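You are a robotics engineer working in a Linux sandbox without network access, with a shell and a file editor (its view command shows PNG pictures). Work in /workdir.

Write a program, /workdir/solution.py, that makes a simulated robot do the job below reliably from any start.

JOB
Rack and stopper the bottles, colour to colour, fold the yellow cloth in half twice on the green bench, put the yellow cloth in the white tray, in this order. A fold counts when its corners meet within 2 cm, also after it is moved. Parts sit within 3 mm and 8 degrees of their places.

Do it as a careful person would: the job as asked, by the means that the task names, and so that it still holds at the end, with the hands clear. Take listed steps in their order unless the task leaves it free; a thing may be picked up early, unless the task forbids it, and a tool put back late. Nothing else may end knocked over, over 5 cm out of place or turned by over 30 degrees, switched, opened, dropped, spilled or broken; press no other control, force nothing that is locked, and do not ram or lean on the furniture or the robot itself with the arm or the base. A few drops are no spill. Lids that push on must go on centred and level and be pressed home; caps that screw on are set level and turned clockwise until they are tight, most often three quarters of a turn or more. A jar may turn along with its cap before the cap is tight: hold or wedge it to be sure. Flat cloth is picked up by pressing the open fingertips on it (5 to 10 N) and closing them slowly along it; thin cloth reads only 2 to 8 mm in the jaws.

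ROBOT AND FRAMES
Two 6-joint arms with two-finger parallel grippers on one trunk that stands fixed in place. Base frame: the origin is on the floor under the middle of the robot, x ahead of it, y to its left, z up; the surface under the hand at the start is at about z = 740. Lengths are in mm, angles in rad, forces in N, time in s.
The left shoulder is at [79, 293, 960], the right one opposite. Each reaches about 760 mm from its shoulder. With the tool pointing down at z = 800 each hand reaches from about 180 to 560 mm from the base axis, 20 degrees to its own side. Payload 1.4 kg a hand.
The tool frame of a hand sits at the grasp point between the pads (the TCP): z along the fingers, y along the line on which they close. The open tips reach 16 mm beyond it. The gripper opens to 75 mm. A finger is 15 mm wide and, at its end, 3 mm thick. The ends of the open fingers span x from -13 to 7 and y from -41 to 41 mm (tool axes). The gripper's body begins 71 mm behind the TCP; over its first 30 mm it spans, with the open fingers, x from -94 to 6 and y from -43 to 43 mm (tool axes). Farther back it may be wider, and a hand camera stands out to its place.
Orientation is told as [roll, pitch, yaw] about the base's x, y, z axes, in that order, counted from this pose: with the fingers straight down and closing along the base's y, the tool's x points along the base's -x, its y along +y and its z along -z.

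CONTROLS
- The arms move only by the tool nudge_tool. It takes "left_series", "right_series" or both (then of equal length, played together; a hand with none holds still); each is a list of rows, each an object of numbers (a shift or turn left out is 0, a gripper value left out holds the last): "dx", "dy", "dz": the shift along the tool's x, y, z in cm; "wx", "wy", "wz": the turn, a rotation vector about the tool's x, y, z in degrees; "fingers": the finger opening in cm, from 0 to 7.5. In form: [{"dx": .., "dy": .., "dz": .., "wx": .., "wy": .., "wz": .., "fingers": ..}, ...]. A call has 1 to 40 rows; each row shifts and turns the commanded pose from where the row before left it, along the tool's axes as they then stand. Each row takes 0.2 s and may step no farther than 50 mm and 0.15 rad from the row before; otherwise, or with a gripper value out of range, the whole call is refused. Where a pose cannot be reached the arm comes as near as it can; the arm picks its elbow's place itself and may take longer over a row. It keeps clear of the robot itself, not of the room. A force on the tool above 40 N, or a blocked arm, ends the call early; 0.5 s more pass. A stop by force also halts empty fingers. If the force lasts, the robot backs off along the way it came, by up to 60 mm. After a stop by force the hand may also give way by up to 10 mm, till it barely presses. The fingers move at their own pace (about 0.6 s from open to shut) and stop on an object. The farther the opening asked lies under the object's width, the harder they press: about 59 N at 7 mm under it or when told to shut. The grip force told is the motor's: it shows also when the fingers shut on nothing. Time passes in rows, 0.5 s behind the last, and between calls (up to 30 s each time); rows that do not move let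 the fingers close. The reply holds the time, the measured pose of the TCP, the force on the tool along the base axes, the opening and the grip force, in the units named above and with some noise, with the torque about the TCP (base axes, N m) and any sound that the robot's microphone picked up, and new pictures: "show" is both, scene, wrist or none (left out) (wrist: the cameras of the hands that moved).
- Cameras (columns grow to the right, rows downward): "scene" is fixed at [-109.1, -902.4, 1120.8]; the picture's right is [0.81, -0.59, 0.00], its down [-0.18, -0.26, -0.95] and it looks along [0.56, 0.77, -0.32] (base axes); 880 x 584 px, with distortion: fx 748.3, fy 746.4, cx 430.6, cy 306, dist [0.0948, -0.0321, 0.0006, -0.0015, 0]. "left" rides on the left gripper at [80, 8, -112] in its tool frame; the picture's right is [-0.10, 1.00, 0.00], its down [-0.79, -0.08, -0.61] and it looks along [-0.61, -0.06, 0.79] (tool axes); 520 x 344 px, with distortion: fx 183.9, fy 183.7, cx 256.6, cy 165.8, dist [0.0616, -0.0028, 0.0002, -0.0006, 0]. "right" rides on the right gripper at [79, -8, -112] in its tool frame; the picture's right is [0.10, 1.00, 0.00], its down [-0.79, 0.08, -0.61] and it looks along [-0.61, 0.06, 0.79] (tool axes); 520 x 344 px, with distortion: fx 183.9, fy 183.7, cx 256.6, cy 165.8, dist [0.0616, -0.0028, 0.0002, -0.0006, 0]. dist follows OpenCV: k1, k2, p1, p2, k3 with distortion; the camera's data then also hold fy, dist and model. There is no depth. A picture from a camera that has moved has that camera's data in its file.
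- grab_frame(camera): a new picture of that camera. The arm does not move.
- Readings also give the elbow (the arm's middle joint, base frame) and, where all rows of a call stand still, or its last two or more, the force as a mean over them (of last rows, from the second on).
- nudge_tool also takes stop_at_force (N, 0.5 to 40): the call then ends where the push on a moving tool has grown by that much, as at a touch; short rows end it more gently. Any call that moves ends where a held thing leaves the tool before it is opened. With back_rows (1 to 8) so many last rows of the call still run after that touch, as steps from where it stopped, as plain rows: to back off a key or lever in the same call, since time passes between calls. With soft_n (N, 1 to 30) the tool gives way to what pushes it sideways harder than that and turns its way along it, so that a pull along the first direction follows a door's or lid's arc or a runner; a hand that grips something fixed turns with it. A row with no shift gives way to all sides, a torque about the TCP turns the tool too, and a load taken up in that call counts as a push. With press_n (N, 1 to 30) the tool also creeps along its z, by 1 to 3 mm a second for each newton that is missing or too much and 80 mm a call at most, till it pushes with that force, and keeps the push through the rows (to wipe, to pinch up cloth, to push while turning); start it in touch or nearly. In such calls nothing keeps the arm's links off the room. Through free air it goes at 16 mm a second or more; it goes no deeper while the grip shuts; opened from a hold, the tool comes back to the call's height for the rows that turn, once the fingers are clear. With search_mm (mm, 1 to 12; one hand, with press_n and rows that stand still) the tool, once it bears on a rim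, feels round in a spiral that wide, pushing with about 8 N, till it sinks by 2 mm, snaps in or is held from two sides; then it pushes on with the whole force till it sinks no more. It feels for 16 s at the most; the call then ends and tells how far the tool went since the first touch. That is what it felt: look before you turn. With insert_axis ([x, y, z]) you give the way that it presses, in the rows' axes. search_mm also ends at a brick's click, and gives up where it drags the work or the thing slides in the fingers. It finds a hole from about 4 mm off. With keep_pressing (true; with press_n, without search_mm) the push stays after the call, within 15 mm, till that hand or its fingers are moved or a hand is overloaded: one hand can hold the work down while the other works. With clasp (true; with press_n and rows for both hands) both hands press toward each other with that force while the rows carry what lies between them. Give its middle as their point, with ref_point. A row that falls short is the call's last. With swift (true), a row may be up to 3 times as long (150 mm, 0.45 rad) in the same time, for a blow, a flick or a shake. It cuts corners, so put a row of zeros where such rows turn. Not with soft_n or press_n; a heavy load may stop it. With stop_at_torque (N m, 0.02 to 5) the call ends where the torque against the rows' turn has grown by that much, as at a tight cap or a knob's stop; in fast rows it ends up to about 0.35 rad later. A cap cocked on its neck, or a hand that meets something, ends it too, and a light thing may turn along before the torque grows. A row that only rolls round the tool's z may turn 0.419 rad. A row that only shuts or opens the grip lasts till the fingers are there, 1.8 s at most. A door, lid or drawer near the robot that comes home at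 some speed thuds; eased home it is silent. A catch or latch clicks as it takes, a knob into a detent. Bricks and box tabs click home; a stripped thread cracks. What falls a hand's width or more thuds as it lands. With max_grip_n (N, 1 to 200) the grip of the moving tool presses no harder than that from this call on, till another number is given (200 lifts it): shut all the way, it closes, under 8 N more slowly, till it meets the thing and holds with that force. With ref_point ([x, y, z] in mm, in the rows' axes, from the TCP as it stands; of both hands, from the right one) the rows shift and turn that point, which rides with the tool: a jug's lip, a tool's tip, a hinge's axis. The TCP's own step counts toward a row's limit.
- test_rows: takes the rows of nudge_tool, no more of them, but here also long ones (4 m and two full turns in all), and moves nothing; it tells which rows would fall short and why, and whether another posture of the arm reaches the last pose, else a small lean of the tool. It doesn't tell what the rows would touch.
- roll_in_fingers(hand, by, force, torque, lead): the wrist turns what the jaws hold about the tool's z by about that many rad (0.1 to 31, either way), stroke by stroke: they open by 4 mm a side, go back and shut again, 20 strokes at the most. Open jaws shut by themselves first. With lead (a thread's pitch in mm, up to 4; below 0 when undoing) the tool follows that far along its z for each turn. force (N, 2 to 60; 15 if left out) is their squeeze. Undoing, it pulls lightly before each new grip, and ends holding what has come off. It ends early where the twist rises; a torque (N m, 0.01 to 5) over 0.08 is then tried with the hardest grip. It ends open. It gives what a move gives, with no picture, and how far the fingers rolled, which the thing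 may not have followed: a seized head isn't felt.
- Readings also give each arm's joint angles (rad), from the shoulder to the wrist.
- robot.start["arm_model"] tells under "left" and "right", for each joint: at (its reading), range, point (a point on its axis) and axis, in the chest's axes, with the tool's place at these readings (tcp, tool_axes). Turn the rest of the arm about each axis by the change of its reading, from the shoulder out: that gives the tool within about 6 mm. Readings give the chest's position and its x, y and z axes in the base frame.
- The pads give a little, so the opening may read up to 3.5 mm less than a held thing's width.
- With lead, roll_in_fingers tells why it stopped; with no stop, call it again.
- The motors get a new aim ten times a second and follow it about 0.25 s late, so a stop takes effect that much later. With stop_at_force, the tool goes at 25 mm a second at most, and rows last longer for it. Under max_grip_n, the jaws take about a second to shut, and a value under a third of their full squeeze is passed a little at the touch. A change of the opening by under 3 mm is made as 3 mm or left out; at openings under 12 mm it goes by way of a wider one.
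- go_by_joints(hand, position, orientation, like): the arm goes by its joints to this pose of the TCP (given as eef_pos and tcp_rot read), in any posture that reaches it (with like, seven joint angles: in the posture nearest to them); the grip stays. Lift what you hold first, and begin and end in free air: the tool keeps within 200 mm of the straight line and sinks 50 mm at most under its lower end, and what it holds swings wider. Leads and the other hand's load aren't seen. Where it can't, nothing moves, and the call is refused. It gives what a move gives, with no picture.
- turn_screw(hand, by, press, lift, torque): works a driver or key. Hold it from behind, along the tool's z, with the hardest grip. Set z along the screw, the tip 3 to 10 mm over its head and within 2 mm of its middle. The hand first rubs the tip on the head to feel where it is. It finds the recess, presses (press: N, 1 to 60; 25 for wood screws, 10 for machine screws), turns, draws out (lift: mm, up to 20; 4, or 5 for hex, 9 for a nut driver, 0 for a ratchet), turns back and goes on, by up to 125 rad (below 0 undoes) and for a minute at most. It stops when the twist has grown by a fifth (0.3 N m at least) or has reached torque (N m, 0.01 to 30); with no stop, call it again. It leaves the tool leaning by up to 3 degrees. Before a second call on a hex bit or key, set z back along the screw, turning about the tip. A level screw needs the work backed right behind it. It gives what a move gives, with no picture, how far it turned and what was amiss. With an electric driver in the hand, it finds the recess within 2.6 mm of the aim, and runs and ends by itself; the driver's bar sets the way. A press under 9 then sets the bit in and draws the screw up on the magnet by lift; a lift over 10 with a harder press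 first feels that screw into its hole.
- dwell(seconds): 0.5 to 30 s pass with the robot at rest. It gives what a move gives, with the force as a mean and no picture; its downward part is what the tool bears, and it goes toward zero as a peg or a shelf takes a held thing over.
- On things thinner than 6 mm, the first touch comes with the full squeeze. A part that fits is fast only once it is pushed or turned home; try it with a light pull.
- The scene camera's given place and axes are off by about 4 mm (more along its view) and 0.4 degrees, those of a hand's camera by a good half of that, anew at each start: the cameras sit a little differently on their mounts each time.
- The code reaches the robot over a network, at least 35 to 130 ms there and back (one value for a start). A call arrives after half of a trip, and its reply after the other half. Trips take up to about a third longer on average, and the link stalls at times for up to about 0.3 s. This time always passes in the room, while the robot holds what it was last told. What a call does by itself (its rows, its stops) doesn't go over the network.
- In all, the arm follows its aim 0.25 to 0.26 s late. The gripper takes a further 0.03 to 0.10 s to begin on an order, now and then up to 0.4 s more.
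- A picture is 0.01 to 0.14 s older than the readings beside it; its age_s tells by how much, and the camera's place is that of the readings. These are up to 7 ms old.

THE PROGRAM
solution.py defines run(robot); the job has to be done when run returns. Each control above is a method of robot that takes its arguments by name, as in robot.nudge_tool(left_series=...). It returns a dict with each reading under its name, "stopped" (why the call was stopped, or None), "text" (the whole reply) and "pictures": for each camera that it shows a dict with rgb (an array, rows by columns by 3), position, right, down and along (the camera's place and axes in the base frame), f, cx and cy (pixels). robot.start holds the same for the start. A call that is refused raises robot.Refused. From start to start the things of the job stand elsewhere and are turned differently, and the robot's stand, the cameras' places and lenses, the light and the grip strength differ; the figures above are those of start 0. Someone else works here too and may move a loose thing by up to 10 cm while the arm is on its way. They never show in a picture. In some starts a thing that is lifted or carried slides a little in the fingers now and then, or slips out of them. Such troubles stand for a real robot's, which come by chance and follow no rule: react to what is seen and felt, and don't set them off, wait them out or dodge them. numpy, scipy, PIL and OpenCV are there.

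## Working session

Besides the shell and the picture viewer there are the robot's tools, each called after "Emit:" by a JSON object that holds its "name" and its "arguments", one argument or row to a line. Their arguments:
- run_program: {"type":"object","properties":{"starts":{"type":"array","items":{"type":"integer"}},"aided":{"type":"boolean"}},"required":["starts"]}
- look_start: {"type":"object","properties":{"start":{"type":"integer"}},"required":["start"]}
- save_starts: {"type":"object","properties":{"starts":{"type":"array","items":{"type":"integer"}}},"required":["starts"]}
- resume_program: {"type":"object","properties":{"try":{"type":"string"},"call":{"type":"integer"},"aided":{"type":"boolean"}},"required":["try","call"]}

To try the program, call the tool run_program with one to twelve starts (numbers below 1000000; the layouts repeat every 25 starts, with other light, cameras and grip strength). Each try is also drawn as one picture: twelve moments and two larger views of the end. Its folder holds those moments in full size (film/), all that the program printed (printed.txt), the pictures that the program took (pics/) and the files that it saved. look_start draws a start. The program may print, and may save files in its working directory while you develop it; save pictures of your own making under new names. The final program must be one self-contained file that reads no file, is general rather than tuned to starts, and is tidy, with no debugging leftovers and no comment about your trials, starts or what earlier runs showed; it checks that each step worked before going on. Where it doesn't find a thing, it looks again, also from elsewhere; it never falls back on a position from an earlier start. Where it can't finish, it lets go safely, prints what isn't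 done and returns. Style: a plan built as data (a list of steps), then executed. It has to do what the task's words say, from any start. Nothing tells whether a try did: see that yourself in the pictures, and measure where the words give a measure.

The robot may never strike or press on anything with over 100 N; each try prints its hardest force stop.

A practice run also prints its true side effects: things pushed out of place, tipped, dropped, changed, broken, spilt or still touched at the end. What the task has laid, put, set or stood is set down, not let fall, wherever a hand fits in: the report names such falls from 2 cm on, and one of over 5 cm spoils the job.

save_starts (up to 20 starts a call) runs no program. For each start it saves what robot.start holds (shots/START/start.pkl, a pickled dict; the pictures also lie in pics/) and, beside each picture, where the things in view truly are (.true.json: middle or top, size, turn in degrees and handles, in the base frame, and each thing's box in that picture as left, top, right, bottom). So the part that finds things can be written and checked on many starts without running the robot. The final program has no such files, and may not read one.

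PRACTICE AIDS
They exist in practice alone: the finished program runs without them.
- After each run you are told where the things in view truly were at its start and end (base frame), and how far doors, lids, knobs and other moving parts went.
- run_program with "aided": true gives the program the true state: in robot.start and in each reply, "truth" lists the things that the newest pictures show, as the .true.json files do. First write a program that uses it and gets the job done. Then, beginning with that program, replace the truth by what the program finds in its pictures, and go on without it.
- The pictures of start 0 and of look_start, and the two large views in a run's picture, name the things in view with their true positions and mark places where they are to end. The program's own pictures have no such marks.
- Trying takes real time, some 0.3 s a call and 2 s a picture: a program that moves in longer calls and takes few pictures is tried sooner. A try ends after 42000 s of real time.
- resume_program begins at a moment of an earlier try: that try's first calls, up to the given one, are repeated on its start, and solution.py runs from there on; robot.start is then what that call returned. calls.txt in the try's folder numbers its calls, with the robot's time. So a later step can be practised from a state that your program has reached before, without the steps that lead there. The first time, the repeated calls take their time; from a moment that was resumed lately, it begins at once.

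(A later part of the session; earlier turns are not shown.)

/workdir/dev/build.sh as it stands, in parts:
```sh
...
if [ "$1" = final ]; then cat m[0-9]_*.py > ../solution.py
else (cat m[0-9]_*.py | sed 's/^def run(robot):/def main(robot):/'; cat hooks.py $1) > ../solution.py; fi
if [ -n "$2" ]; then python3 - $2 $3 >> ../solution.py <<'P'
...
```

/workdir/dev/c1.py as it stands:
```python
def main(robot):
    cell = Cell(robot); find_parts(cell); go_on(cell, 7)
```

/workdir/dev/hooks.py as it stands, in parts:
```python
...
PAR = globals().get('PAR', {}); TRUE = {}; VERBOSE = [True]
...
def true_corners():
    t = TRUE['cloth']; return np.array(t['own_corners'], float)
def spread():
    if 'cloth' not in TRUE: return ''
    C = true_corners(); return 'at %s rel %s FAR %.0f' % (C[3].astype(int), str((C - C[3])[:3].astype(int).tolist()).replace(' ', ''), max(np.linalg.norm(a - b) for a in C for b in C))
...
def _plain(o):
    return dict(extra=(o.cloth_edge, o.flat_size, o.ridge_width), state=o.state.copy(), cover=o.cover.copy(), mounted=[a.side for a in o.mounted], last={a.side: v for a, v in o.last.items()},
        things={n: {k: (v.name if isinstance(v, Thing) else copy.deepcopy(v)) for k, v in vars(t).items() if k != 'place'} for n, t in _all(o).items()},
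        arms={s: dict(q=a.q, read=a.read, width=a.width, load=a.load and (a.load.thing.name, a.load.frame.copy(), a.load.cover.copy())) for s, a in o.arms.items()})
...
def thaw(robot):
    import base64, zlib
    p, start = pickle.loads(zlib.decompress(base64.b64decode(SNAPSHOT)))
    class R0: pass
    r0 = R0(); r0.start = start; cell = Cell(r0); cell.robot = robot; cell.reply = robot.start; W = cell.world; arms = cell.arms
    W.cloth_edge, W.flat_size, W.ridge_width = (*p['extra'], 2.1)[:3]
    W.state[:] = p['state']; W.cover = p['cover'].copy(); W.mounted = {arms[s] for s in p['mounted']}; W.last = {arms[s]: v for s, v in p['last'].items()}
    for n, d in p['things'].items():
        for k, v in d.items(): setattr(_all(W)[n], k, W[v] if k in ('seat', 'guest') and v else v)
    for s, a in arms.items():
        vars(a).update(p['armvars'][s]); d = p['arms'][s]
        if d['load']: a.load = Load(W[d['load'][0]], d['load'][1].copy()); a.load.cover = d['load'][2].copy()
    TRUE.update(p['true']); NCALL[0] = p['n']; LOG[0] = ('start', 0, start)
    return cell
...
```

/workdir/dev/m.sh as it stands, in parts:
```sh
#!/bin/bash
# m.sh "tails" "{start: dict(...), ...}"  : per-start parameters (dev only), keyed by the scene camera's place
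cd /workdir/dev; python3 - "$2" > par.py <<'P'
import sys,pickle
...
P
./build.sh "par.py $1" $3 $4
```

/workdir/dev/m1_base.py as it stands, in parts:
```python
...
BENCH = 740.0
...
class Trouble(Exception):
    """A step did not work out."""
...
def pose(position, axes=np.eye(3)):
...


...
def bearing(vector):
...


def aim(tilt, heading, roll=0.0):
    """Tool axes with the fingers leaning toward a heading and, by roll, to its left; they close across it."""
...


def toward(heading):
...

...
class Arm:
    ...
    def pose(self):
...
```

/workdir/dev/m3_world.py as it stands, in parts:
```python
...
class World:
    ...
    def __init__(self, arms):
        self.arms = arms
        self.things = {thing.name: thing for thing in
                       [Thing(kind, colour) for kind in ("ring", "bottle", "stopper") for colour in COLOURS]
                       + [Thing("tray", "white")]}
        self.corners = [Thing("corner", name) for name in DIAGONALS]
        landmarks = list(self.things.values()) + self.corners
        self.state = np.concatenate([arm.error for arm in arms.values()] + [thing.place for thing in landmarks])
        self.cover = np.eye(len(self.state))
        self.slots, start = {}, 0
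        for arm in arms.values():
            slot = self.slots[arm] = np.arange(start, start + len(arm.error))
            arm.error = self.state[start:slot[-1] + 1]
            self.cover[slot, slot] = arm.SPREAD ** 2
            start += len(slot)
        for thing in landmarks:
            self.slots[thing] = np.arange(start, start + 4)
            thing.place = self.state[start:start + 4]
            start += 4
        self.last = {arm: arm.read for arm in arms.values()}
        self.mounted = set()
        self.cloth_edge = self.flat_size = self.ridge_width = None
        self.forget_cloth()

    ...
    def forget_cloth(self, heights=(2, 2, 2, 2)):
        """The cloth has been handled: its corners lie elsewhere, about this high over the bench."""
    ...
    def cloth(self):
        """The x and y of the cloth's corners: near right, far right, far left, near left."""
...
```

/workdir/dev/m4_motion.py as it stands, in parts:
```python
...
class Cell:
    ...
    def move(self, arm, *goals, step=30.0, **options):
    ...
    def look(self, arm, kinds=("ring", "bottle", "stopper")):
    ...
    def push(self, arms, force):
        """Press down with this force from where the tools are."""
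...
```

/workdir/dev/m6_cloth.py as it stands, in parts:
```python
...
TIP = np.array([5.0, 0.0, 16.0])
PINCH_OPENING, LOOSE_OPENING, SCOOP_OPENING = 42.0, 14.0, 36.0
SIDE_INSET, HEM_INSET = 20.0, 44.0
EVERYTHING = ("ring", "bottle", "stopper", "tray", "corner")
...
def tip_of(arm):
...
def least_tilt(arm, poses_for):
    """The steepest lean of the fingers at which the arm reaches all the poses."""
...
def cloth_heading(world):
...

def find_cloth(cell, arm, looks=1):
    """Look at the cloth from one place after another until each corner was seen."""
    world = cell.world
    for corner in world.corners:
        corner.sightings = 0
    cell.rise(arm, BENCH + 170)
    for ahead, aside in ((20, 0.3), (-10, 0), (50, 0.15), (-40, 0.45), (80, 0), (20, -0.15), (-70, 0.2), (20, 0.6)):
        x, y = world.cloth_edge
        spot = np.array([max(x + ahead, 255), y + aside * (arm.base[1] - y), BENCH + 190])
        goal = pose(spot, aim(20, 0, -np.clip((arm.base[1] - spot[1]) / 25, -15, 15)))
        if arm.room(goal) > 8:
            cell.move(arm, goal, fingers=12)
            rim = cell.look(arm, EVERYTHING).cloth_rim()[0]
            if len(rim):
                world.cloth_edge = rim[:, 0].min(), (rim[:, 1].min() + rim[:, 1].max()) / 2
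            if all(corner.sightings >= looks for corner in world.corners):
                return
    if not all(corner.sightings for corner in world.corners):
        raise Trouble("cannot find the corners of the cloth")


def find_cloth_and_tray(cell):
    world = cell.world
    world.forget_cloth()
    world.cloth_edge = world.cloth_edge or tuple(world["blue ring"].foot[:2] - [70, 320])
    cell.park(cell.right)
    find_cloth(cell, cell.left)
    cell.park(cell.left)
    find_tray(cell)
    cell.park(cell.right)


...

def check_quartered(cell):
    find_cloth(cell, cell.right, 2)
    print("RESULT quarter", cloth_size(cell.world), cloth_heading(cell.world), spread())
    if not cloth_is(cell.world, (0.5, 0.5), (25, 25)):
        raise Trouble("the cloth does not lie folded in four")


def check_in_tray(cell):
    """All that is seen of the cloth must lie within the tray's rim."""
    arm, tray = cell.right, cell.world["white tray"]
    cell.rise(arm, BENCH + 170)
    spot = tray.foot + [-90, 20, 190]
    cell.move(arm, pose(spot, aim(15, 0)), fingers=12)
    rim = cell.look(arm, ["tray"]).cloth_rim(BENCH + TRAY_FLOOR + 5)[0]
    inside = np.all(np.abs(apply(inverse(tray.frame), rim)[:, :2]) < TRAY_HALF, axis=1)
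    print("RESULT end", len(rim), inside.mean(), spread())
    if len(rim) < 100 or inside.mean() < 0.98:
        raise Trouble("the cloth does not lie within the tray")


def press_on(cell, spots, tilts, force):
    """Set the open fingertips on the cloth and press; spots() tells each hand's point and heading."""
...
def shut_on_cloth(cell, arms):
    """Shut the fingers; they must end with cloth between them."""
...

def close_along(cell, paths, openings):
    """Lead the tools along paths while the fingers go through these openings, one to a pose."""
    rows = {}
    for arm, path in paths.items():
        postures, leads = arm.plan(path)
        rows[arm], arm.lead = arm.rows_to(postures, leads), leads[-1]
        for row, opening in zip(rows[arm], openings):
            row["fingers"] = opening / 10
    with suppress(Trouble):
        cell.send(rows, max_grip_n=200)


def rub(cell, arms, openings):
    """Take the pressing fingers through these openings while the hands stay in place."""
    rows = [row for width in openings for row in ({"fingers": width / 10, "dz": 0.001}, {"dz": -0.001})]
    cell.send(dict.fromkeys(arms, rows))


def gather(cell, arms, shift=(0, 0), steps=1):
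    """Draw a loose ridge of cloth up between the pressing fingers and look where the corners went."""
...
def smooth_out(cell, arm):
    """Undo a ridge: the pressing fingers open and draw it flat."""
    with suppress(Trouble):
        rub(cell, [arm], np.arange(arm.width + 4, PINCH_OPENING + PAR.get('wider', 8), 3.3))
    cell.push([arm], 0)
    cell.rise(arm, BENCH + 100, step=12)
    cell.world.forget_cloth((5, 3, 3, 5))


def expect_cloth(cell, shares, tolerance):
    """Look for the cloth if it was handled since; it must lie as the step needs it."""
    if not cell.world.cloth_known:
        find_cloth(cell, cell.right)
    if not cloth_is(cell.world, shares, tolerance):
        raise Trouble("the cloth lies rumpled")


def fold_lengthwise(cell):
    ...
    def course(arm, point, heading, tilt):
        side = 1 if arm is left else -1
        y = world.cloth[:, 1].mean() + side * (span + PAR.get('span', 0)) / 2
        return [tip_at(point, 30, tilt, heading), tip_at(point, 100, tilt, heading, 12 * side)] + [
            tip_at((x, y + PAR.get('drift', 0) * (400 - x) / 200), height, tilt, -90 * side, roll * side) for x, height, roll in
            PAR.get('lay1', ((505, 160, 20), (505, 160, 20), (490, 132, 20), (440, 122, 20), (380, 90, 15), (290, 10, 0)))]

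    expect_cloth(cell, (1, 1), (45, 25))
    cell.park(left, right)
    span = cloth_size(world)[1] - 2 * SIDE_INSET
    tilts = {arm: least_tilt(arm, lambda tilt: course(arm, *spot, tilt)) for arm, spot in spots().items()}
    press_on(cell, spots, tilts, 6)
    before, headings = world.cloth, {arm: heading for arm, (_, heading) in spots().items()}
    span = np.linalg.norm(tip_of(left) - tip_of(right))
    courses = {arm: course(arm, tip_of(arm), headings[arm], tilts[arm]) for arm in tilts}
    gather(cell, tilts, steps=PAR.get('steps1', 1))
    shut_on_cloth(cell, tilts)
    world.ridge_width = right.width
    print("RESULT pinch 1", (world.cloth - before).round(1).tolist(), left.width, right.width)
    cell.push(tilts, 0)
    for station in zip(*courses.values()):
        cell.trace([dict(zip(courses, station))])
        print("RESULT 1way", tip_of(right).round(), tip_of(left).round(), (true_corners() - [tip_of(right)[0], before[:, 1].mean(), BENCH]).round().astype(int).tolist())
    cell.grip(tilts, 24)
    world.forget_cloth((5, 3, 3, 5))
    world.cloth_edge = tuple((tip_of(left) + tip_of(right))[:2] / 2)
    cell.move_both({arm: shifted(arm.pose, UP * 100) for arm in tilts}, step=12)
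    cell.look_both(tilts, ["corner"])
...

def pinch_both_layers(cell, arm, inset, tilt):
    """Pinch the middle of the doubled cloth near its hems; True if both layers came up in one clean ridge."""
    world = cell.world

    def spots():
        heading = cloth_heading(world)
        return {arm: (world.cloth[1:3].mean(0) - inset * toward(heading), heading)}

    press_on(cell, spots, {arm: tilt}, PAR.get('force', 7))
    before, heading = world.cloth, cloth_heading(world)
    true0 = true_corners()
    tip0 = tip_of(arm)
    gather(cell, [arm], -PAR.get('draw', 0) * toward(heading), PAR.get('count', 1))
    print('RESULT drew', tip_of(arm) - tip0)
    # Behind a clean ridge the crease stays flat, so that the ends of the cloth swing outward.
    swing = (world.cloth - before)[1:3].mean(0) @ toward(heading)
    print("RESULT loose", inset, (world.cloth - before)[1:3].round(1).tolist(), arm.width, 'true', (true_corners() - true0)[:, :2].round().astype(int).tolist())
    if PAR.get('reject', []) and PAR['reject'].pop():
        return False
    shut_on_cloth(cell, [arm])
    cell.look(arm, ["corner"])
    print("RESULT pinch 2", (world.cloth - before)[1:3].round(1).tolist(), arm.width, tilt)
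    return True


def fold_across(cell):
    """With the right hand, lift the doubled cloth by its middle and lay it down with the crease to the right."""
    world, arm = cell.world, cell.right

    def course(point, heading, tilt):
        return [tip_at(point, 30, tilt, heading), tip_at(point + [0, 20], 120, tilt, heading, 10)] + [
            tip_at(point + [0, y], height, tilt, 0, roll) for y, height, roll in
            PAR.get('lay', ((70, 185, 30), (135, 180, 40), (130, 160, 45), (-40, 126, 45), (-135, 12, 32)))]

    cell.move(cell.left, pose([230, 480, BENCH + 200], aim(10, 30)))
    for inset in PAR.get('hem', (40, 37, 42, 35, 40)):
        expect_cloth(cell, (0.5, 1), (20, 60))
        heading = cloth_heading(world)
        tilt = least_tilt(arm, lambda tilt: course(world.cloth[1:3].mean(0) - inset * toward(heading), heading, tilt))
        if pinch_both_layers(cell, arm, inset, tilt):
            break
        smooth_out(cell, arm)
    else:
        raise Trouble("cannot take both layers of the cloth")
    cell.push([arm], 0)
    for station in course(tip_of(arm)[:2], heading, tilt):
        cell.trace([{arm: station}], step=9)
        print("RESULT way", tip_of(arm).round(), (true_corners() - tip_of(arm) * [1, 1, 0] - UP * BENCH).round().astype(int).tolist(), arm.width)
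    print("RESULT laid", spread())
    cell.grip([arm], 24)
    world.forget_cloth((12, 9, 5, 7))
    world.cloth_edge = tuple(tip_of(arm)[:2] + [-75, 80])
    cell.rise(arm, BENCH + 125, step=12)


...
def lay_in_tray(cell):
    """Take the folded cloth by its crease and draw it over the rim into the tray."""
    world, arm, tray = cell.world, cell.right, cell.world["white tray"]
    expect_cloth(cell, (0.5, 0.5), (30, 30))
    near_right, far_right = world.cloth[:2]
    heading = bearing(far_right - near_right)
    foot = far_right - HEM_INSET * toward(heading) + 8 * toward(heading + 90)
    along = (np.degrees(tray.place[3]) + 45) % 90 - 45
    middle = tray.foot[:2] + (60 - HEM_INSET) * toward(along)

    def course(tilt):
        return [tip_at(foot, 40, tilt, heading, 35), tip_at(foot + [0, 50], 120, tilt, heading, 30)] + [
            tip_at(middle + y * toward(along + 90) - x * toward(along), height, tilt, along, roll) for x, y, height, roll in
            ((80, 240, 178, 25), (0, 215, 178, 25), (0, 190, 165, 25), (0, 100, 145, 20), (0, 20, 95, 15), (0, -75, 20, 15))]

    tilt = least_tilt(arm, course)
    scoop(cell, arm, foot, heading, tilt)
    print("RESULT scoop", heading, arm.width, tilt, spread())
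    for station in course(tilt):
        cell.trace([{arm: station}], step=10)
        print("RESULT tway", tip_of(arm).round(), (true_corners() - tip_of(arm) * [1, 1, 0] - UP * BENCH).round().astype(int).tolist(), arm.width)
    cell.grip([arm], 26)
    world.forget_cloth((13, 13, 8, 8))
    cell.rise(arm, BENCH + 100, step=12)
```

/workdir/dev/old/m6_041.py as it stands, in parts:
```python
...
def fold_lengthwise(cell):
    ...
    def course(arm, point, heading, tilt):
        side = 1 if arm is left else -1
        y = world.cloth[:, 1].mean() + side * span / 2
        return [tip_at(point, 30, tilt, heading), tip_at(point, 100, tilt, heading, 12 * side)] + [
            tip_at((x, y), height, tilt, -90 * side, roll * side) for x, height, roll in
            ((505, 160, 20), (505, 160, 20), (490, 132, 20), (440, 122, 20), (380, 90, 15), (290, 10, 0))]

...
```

```bash
cd /workdir/dev; cat raw.py two.py; ./c.sh 054; grep -n -A45 "RESULT laid" ../runs/054_start14/printed.txt | cut -c1-220 | head -70
```

```text
from dbg import *
import argparse
p=argparse.ArgumentParser(); p.add_argument('calls',type=int,nargs='+'); p.add_argument('-r'); p.add_argument('-z',type=float,default=1); p.add_argument('-c',type=int,default=3); p.add_argument('-k',type=int,nargs=4); p.add_argument('-m',default='left')
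a=p.parse_args(); run=glob.glob('/workdir/runs/%s*'%a.r)[0] if a.r else lastrun()
L=pickle.load(open(run+'/log.pkl','rb')); ims=[]
for n in a.calls:
  for m in a.m.split(','):
    for e in L:
        pic=e[4].get(m) if e[0]=='send' else e[3] if e[0]=='look' and e[2]==m else None
        if e[1]==n and pic is not None:
            I=np.array(pic['rgb'])
            if a.k: I=I[a.k[1]:a.k[3],a.k[0]:a.k[2]]
            I=cv2.resize(I,None,fx=a.z,fy=a.z,interpolation=cv2.INTER_CUBIC); cv2.putText(I,'%d %s'%(n,m[0]),(4,18),0,.6,(255,0,0),2); ims.append(I); break
sheet(ims,a.c)
from dbg import *
import sys,re,os
# two.py RUN "pattern" offset starts... : wrist pictures of the look that precedes a RESULT line
run,pat=sys.argv[1:3]; ims=[]; z=float(os.environ.get('Z',1)); k=eval(os.environ.get('K','None'))
for s in sys.argv[3:]:
    d=glob.glob('/workdir/runs/%s_start%s'%(run,s))[0]; n=0
    for l in open(d+'/printed.txt'):
        if l.startswith('#') and 'look_both' in l: n=int(l[1:].split()[0])
        if pat in l: break
    for e in pickle.load(open(d+'/log.pkl','rb')):
        if e[0]=='look' and e[1]==n:
            I=np.array(e[3]['rgb'])
            if k: I=I[k[1]:k[3],k[0]:k[2]]
            I=cv2.resize(I,None,fx=z,fy=z,interpolation=cv2.INTER_CUBIC); cv2.putText(I,'s%s #%d'%(s,n),(4,18),0,.6,(255,0,0),2); ims.append(I)
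sheet(ims,int(os.environ.get('C',3)))
054/3 | {} | f1 R7,-2 L2,1 | l40 6,21 | p2 7,25 w4.1 | Q 19 [-17,6],[-12,2],[1,1] h-11 | S 23 | E 17 [-12,4],[-12,2],[4,-1]
054/4 | {span:9} | f1 R5,-3 L4,-1 | l40 6,19 | p2 4,22 w2.8 | Q 8 [-6,-1],[-3,-5],[1,-4] h-17 | S 9 | E 17 [15,-9],[14,-10],[5,0]
054/5 | {span:-7} | f1 R3,-2 L2,-1 | l40 7,20 | p2 5,24 w3.7 | Q 45 [36,-17],[37,-25],[30,-11] h-11 | S 44 | E 38 [29,-11],[28,-16],[34,-17]
054/6 | {drift:16} | f1 R7,-3 L3,-1 | l40 5,19 | p2 3,24 w4.0 | Q 27 [15,-13],[20,-18],[15,-4] h-12 | S 30 | E 65 [47,-11],[55,-25],[57,-32]
054/7 | {drift:-16} | f1 R7,-2 L4,0 | l40 10,23 | p2 10,26 w3.5 | Q 23 [-14,7],[-6,0],[6,-4] h-15 | S 22 | E 10 [-8,2],[-1,-5],[2,1] | Trying to fold the cloth in half again: cannot find the corners of the cloth. | Trying to fold the cloth in half again: the cloth lies rumpled.
054/8 | {lay1:((520,160,25),(520,140,35),(430,120,35),(370,88,25),(290,10,5))} | f1 R3,-1 L2,0 | l40 7,22 | p2 6,24 w4.3 | Q 9 [-7,-3],[-5,-6],[2,-1] h-12 | S 14 | E 9 [-1,-1],[-5,-2],[2,-1]
054/9 | {} | f1 R5,-2 L2,-1 | l40 -0,19 | p2 -1,21 w2.5 | Q 65 [52,-24],[57,-31],[35,-4] h6 | S 51 | E 29 [23,-18],[14,-19],[27,-11] | Trying to fold the cloth in half again: cannot find the corners of the cloth. | Trying to fold the cloth in half again: the cloth lies rumpled. | Trying to fold the cloth in half again: cannot find the corners of the cloth. | Trying to fold the cloth in half again: the cloth lies rumpled.
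054/10 | {span:9} | f1 R7,-1 L4,-1 | l40 7,22 | p2 6,25 w4.2 | Q 15 [-12,4],[-6,-2],[2,-1] h-11 | S 17 | E 18 [-15,6],[-14,2],[2,0]
054/11 | {span:-7} | f1 R5,-1 L3,0 | l40 6,21 | p2 7,25 w3.2 | Q 17 [-14,3],[-5,-7],[2,-3] h-17 | S 20 | E 17 [-13,3],[-13,1],[4,0]
054/12 | {drift:16} | f1 R3,-3 L3,0 | l40 6,20 | p2 6,23 w2.9 | Q 22 [6,-11],[12,-19],[3,0] h-10 | S 20 | E 11 [4,-3],[3,-10],[6,-5]
054/13 | {drift:-16} | f1 R7,-3 L4,0 | l40 5,22 | p2 6,26 w3.4 | Q 11 [-9,2],[-3,-2],[2,0] h-14 | S 14 | E 11 [-6,1],[-7,1],[3,0]
054/14 | {lay1:((520,160,25),(520,140,35),(430,120,35),(370,88,25),(290,10,5))} | f1 R0,-1 L-2,-1 | l40 13,25 | p2 19,34 w4.3 | Trying to fold the cloth in half again: cannot find the corners of the cloth. | Trying to fold the cloth in half again: cannot find the corners of the cloth. | Trying to fold the cloth in half again: cannot find the corners of the cloth. | Trying to fold the cloth in half again: cannot find the corners of the cloth. | Trying to fold the cloth in half again: cannot find the corners of the cloth.
165:RESULT laid at [ 447 -157  744] rel [[11,-7,-1],[12,-18,-3],[24,-20,-3]] FAR 31
166-#86 162s grip<fold_across:1624<attempt:1731 R[ 372.5 -302.6  768.1] t34 w24.0 F[0. 0. 0.] 
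167-   CLOTH [[458, -164, 743], [459, -175, 741], [472, -176, 741], [447, -157, 744]] 
168-#87 166s move<rise:1014<fold_across:1627 R[ 372.4 -303.   865.5] t34 w24.0 F[-1. -1. -2.] 
169-   CLOTH [[458, -164, 743], [459, -175, 741], [471, -175, 741], [447, -157, 744]] 
170-#88 167s move<rise:1014<find_cloth:1375 R[ 372.6 -303.7  910.4] t34 w24.0 F[ 0.  0. -2.] 
171-#89 169s move<find_cloth:1381<check_quartered:1427 R[ 315.2 -239.5  931.1] t20 w11.9 F[ 3. -0.  0.] 
172-#90 170s look_both<look:982<find_cloth:1382 R[ 315.2 -239.4  931. ] t20 w11.9 F[2. 0. 0.] 
173-   seen XXXXXXXXXX - *[ 405 -332    9] *[ 462 -168    5] - corr [-0.5 -0.5  0.1] [ 0.2 -0.1 -0.1] 
174-#91 172s move<find_cloth:1381<check_quartered:1427 R[ 275.5 -214.7  930.4] t21 w11.9 F[2. 1. 2.] 
175-#92 173s look_both<look:982<find_cloth:1382 R[ 275.6 -214.7  930.4] t21 w11.9 F[1. 0. 0.] 
176-   seen XXXXXXXXXX *[ 265 -263   12] *[ 406 -332   10] [ 462 -168    5] - corr [-0.2 -0.4  0.4] [ 0. -0.  0.] 
177-#93 174s move<find_cloth:1381<check_quartered:1427 R[ 321.5 -227.9  929.2] t20 w11.9 F[-4.  0. -0.] 
178-#94 175s look_both<look:982<find_cloth:1382 R[ 321.5 -228.   929.3] t20 w11.9 F[-3. -0. -0.] 
179-   seen XXXXXXXXXX [ 265 -263   12] *[ 405 -332   10] *[ 464 -169    5] - corr [-0.2  0.5  0.6] [-0.1  0.   0.2] 
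180-#95 177s move<find_cloth:1381<check_quartered:1427 R[ 255.4 -253.8  932.7] t20 w11.9 F[-2.  0. -1.] 
181-#96 178s look_both<look:982<find_cloth:1382 R[ 255.  -254.1  932.6] t20 w11.9 F[1. 1. 0.] 
182-   seen XXXXXXXXXX *[ 265 -263   12] *[ 404 -332   12] *[ 464 -169    5] - corr [ 0.2  0.1 -0.5] [ 0.2 -0.   0.2] 
183-#97 180s move<find_cloth:1381<check_quartered:1427 R[ 353.1 -212.4  929.5] t20 w11.9 F[-5. -1. -2.] 
184-#98 181s look_both<look:982<find_cloth:1382 R[ 353.2 -212.3  929.3] t20 w11.9 F[-3. -1. -1.] 
185-   seen XXXXXXXXXX [ 265 -263   12] *[ 403 -331   13] *[ 466 -168    4] - corr [ 0.7 -1.1  0.7] [-0.2  0.1 -0.4] 
186-#99 182s move<find_cloth:1381<check_quartered:1427 R[ 339.1 -206.5  928.7] t20 w11.9 F[4. 1. 2.] 
187-#100 183s look_both<look:982<find_cloth:1382 R[ 338.9 -206.   928.7] t20 w11.9 F[3. 2. 0.] 
188-   seen XXXXXXXXXX [ 265 -263   12] *[ 403 -331   13] *[ 467 -169    4] - corr [-0.3  0.5 -0. ] [0.1 0.  0.1] 
189-#101 185s move<find_cloth:1381<check_quartered:1427 R[ 257.  -234.1  930.9] t20 w11.9 F[3. 1. 1.] 
190-#102 186s look_both<look:982<find_cloth:1382 R[ 255.9 -234.   930. ] t20 w11.9 F[ 3.  0. -1.] 
191-   seen XXXXXXXXXX *[ 265 -264   12] *[ 403 -331   14] [ 467 -169    4] - corr [-0.6 -0.2 -0.1] [ 0.2 -0.1  0. ] 
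192-#103 188s move<find_cloth:1381<check_quartered:1427 R[ 291.6 -265.3  928.1] t20 w11.9 F[-2.  1.  0.] 
193-#104 188s look_both<look:982<find_cloth:1382 R[ 291.6 -265.2  928.2] t20 w11.9 F[-3.  1.  0.] 
194-   seen XXXXXXXXXX *[ 266 -264   10] *[ 403 -331   14] *[ 467 -169    4] - corr [-0.2  0.3  0.2] [-0.2  0.   0.2] 
195-Trying to fold the cloth in half again: cannot find the corners of the cloth.
196-#105 190s move<fold_across:1609<attempt:1731 L[230.4 481.2 939.9] t10 w74.8 F[-0.  2.  2.] 
197-#106 191s move<find_cloth:1381<expect_cloth:1528 R[ 293.3 -239.7  929.8] t20 w11.9 F[-2. -3. -2.] 
198-#107 192s look_both<look:982<find_cloth:1382 R[ 293.2 -239.5  929.8] t20 w11.9 F[-2. -1. -2.] 
199-   seen XXXXXXXXXX *[ 266 -264   10] *[ 403 -331   14] *[ 467 -169    4] - corr [ 0.3 -0.4  0.4] [ 0.   0.  -0.2] 
200-#108 193s move<find_cloth:1381<expect_cloth:1528 R[ 263.2 -216.1  931.2] t20 w11.9 F[ 2. -0.  0.] 
201-#109 194s look_both<look:982<find_cloth:1382 R[ 263.2 -216.1  931.1] t20 w11.9 F[3. 0. 0.] 
202-   seen XXXXXXXXXX *[ 266 -264   10] *[ 403 -331   14] [ 468 -169    4] - corr [0.2 0.1 0.1] [ 0.1 -0.   0.1] 
203-#110 196s move<find_cloth:1381<expect_cloth:1528 R[ 323.3 -230.   930. ] t20 w11.9 F[-5. -0. -1.] 
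204-#111 196s look_both<look:982<find_cloth:1382 R[ 323.9 -230.1  930.3] t20 w11.9 F[-3. -0. -1.] 
205-   seen XXXXXXXXXX [ 267 -264   10] *[ 403 -331   14] *[ 468 -170    5] - corr [0.1 0.7 0.4] [-0.3 -0.   0.1] 
206-#112 198s move<find_cloth:1381<expect_cloth:1528 R[ 253.7 -254.7  930.9] t20 w11.9 F[-1. -0.  0.] 
207-#113 199s look_both<look:982<find_cloth:1382 R[ 253.5 -254.9  930.8] t20 w11.9 F[2. 2. 1.] 
208-   seen XXXXXXXXXX *[ 267 -264   10] *[ 403 -331   14] *[ 468 -170    4] - corr [-0.1 -0.5 -0.3] [ 0.3 -0.   0.2] 
209-#114 201s move<find_cloth:1381<expect_cloth:1528 R[ 353.5 -214.   930.2] t20 w11.9 F[-6. -1. -0.] 
210-#115 202s look_both<look:982<find_cloth:1382 R[ 353.5 -213.9  930.2] t20 w11.9 F[-2. -1. -0.] 
```

```bash
cd /workdir/dev; python3 raw.py 92 96 102 104 -r 054_start14 -m right -c 2 -z 1.4
```

```text
(no output)
```

View /workdir/pics/a.png

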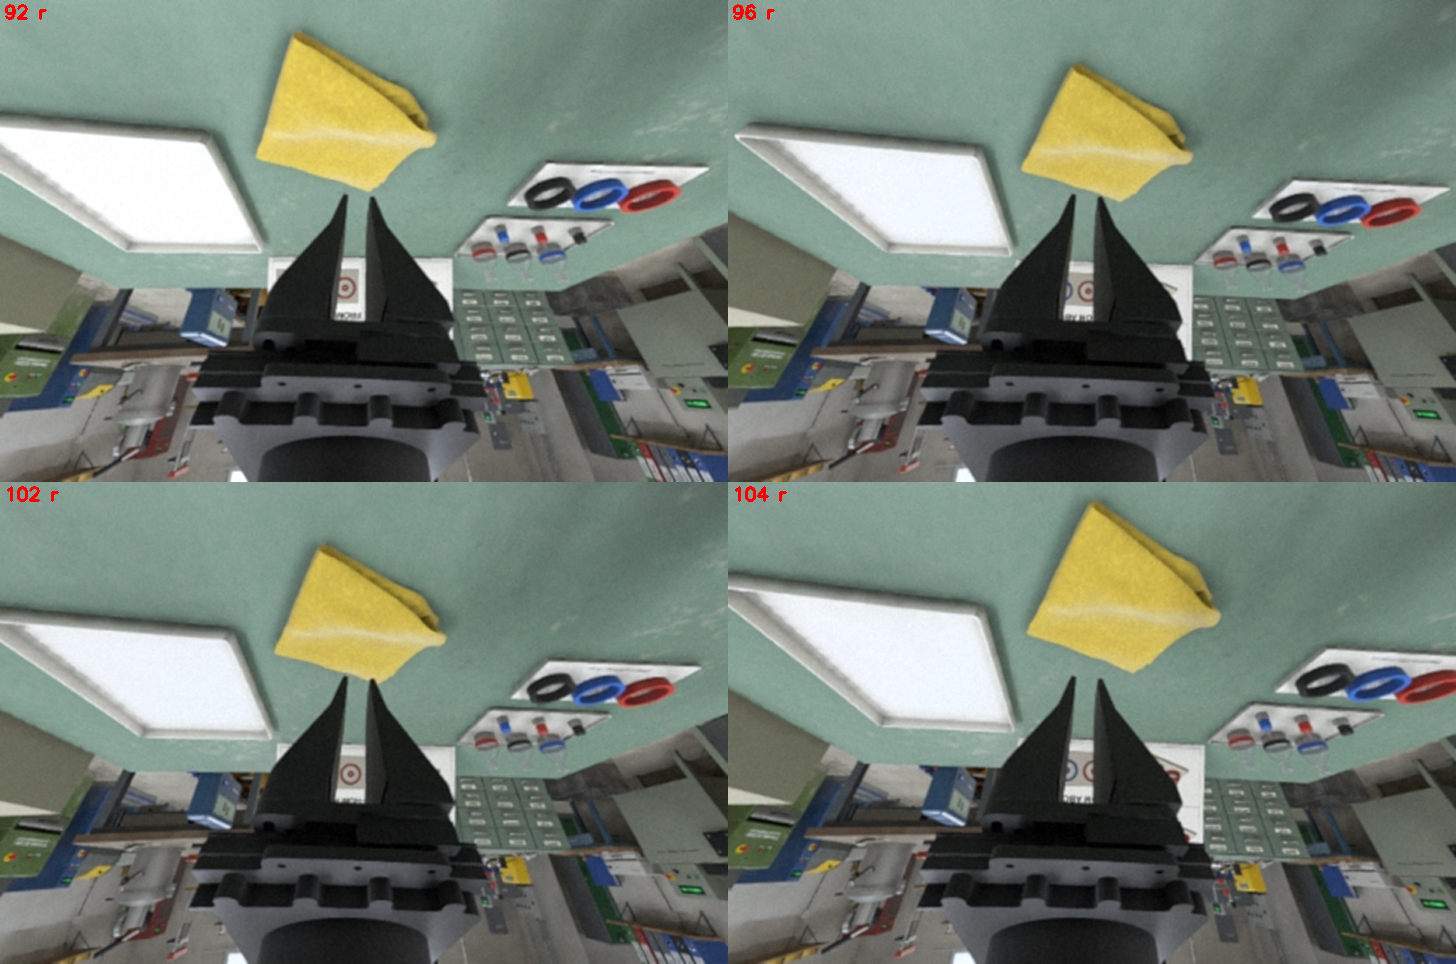

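```bash
cd /workdir/dev; cat ed.py; cp m6_cloth.py old/m6_057.py; python3 - <<'P'
from ed import *
import re
s=open('m6_cloth.py').read()
def cut(a,b,new=''):
    global s
    i=s.index(a); j=s.index(b,i); s=s[:i]+new+s[j:]
def rep(a,b):
    global s
    assert s.count(a)==1,(a,s.count(a)); s=s.replace(a,b)
rep('PINCH_OPENING, LOOSE_OPENING, SCOOP_OPENING = 42.0, 14.0, 36.0','PINCH_OPENING, SCOOP_OPENING = 42.0, 36.0')
rep('SIDE_INSET, HEM_INSET = 20.0, 44.0','SIDE_INSET, HEM_INSET, CREASE_INSET = 20.0, 39.0, 44.0')
rep('foot = far_right - HEM_INSET *','foot = far_right - CREASE_INSET *')
rep('(60 - HEM_INSET)','(60 - CREASE_INSET)')
cut('def rub(','def expect_cloth(')
cut('def close_along(','def expect_cloth(')
rep('''    gather(cell, tilts, steps=PAR.get('steps1', 1))
    shut_on_cloth(cell, tilts)
    world.ridge_width = right.width
    print("RESULT pinch 1", (world.cloth - before).round(1).tolist(), left.width, right.width)
''','''    world.forget_cloth()
    shut_on_cloth(cell, tilts)
    print("RESULT pinch 1", left.width, right.width)
''')
rep('''side * (span + PAR.get('span', 0)) / 2''','side * span / 2')
rep('''(x, y + PAR.get('drift', 0) * (400 - x) / 200)''','(x, y)')
cut('def pinch_both_layers(','def fold_across(')
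cut("    cell.move(cell.left, pose([230, 480","    cell.push([arm], 0)\n    for station in course(tip_of",'''    cell.move(cell.left, pose([230, 480, BENCH + 200], aim(10, 30)))
    expect_cloth(cell, (0.5, 1), (20, 60))
    tilt = least_tilt(arm, lambda tilt: course(*spots()[arm], tilt))
    press_on(cell, spots, {arm: tilt}, PAR.get('force', 7))
    before, heading = world.cloth, cloth_heading(world)
    print('RESULT inset', (true_corners()[:, :2] - tip_of(arm)[:2]).round().tolist())
    true0 = true_corners()
    world.forget_cloth((5, 3, 3, 5))
    shut_on_cloth(cell, [arm])
    cell.look(arm, ["corner"])
    print("RESULT pinch 2", (world.cloth - before)[1:3].round(1).tolist(), arm.width, tilt, 'true', (true_corners() - true0)[:, :2].round().astype(int).tolist())
''')
rep('''    world, arm = cell.world, cell.right

    def course(point, heading, tilt):''','''    world, arm = cell.world, cell.right

    def spots():
        heading = cloth_heading(world)
        return {arm: (world.cloth[1:3].mean(0) - PAR.get('hem', HEM_INSET) * toward(heading), heading)}

    def course(point, heading, tilt):''')
# only the crease's corners are needed once the cloth lies in four
rep('''def find_cloth(cell, arm, looks=1):
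    """Look at the cloth from one place after another until each corner was seen."""
    world = cell.world
    for corner in world.corners:''','''def find_cloth(cell, arm, looks=1, corners=4):
    """Look at the cloth from one place after another until so many corners, the right ones first, were seen."""
    world, wanted = cell.world, cell.world.corners[:corners]
    for corner in world.corners:''')
rep('if all(corner.sightings >= looks for corner in world.corners):','if all(corner.sightings >= looks for corner in wanted):')
rep('if not all(corner.sightings for corner in world.corners):','if not all(corner.sightings for corner in wanted):')
rep('''            if len(rim):
                world.cloth_edge''','''            if len(rim):
                world.cloth_rim = rim[:, :2]
                world.cloth_edge''')
cut('def check_quartered(','def check_in_tray(','''def check_quartered(cell):
    """The cloth must reach as far along the second crease, and away from it, as a quarter does."""
    world = cell.world
    find_cloth(cell, cell.right, looks=2, corners=2)
    heading = bearing(world.cloth[1] - world.cloth[0])
    size = np.array([np.linalg.norm(world.cloth[1] - world.cloth[0]),
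                     np.max((world.cloth_rim - world.cloth[0]) @ toward(heading + 90))])
    print("RESULT quarter", size, heading, spread())
    if np.any(np.abs(size - world.flat_size / 2) > 35):
        raise Trouble("the cloth does not lie folded in four")


''')
rep('''    expect_cloth(cell, (0.5, 0.5), (30, 30))
''','''    if not all(corner.known for corner in world.corners[:2]):
        check_quartered(cell)
''')
open('m6_cloth.py','w').write(s)
t=open('m3_world.py').read()
t=t.replace('self.cloth_edge = self.flat_size = self.ridge_width = None','self.cloth_edge = self.cloth_rim = self.flat_size = None')
open('m3_world.py','w').write(t)
h=open('hooks.py').read()
h=h.replace('o.ridge_width','o.cloth_rim').replace("W.cloth_edge, W.flat_size, W.ridge_width = (*p['extra'], 2.1)[:3]","W.cloth_edge, W.flat_size, W.cloth_rim = (*p['extra'], None)[:3]")
open('hooks.py','w').write(h)
P
L="((520,160,25),(520,140,35),(430,120,35),(370,88,25),(290,10,5))"
./m.sh c1.py "{s: (dict(lay1=$L) if s%2 else {}) for s in range(0,15)}"
```

```text
def sub(f,a,b,n=1):
    s=open(f).read(); assert s.count(a)>=1,(f,a); open(f,'w').write(s.replace(a,b) if n==0 else s.replace(a,b,n))
def between(f,a,b,new):
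    s=open(f).read(); i=s.index(a); j=s.index(b,i+1) if b else len(s); open(f,'w').write(s[:i]+new+s[j:])
1835 ../solution.py
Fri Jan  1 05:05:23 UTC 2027
```

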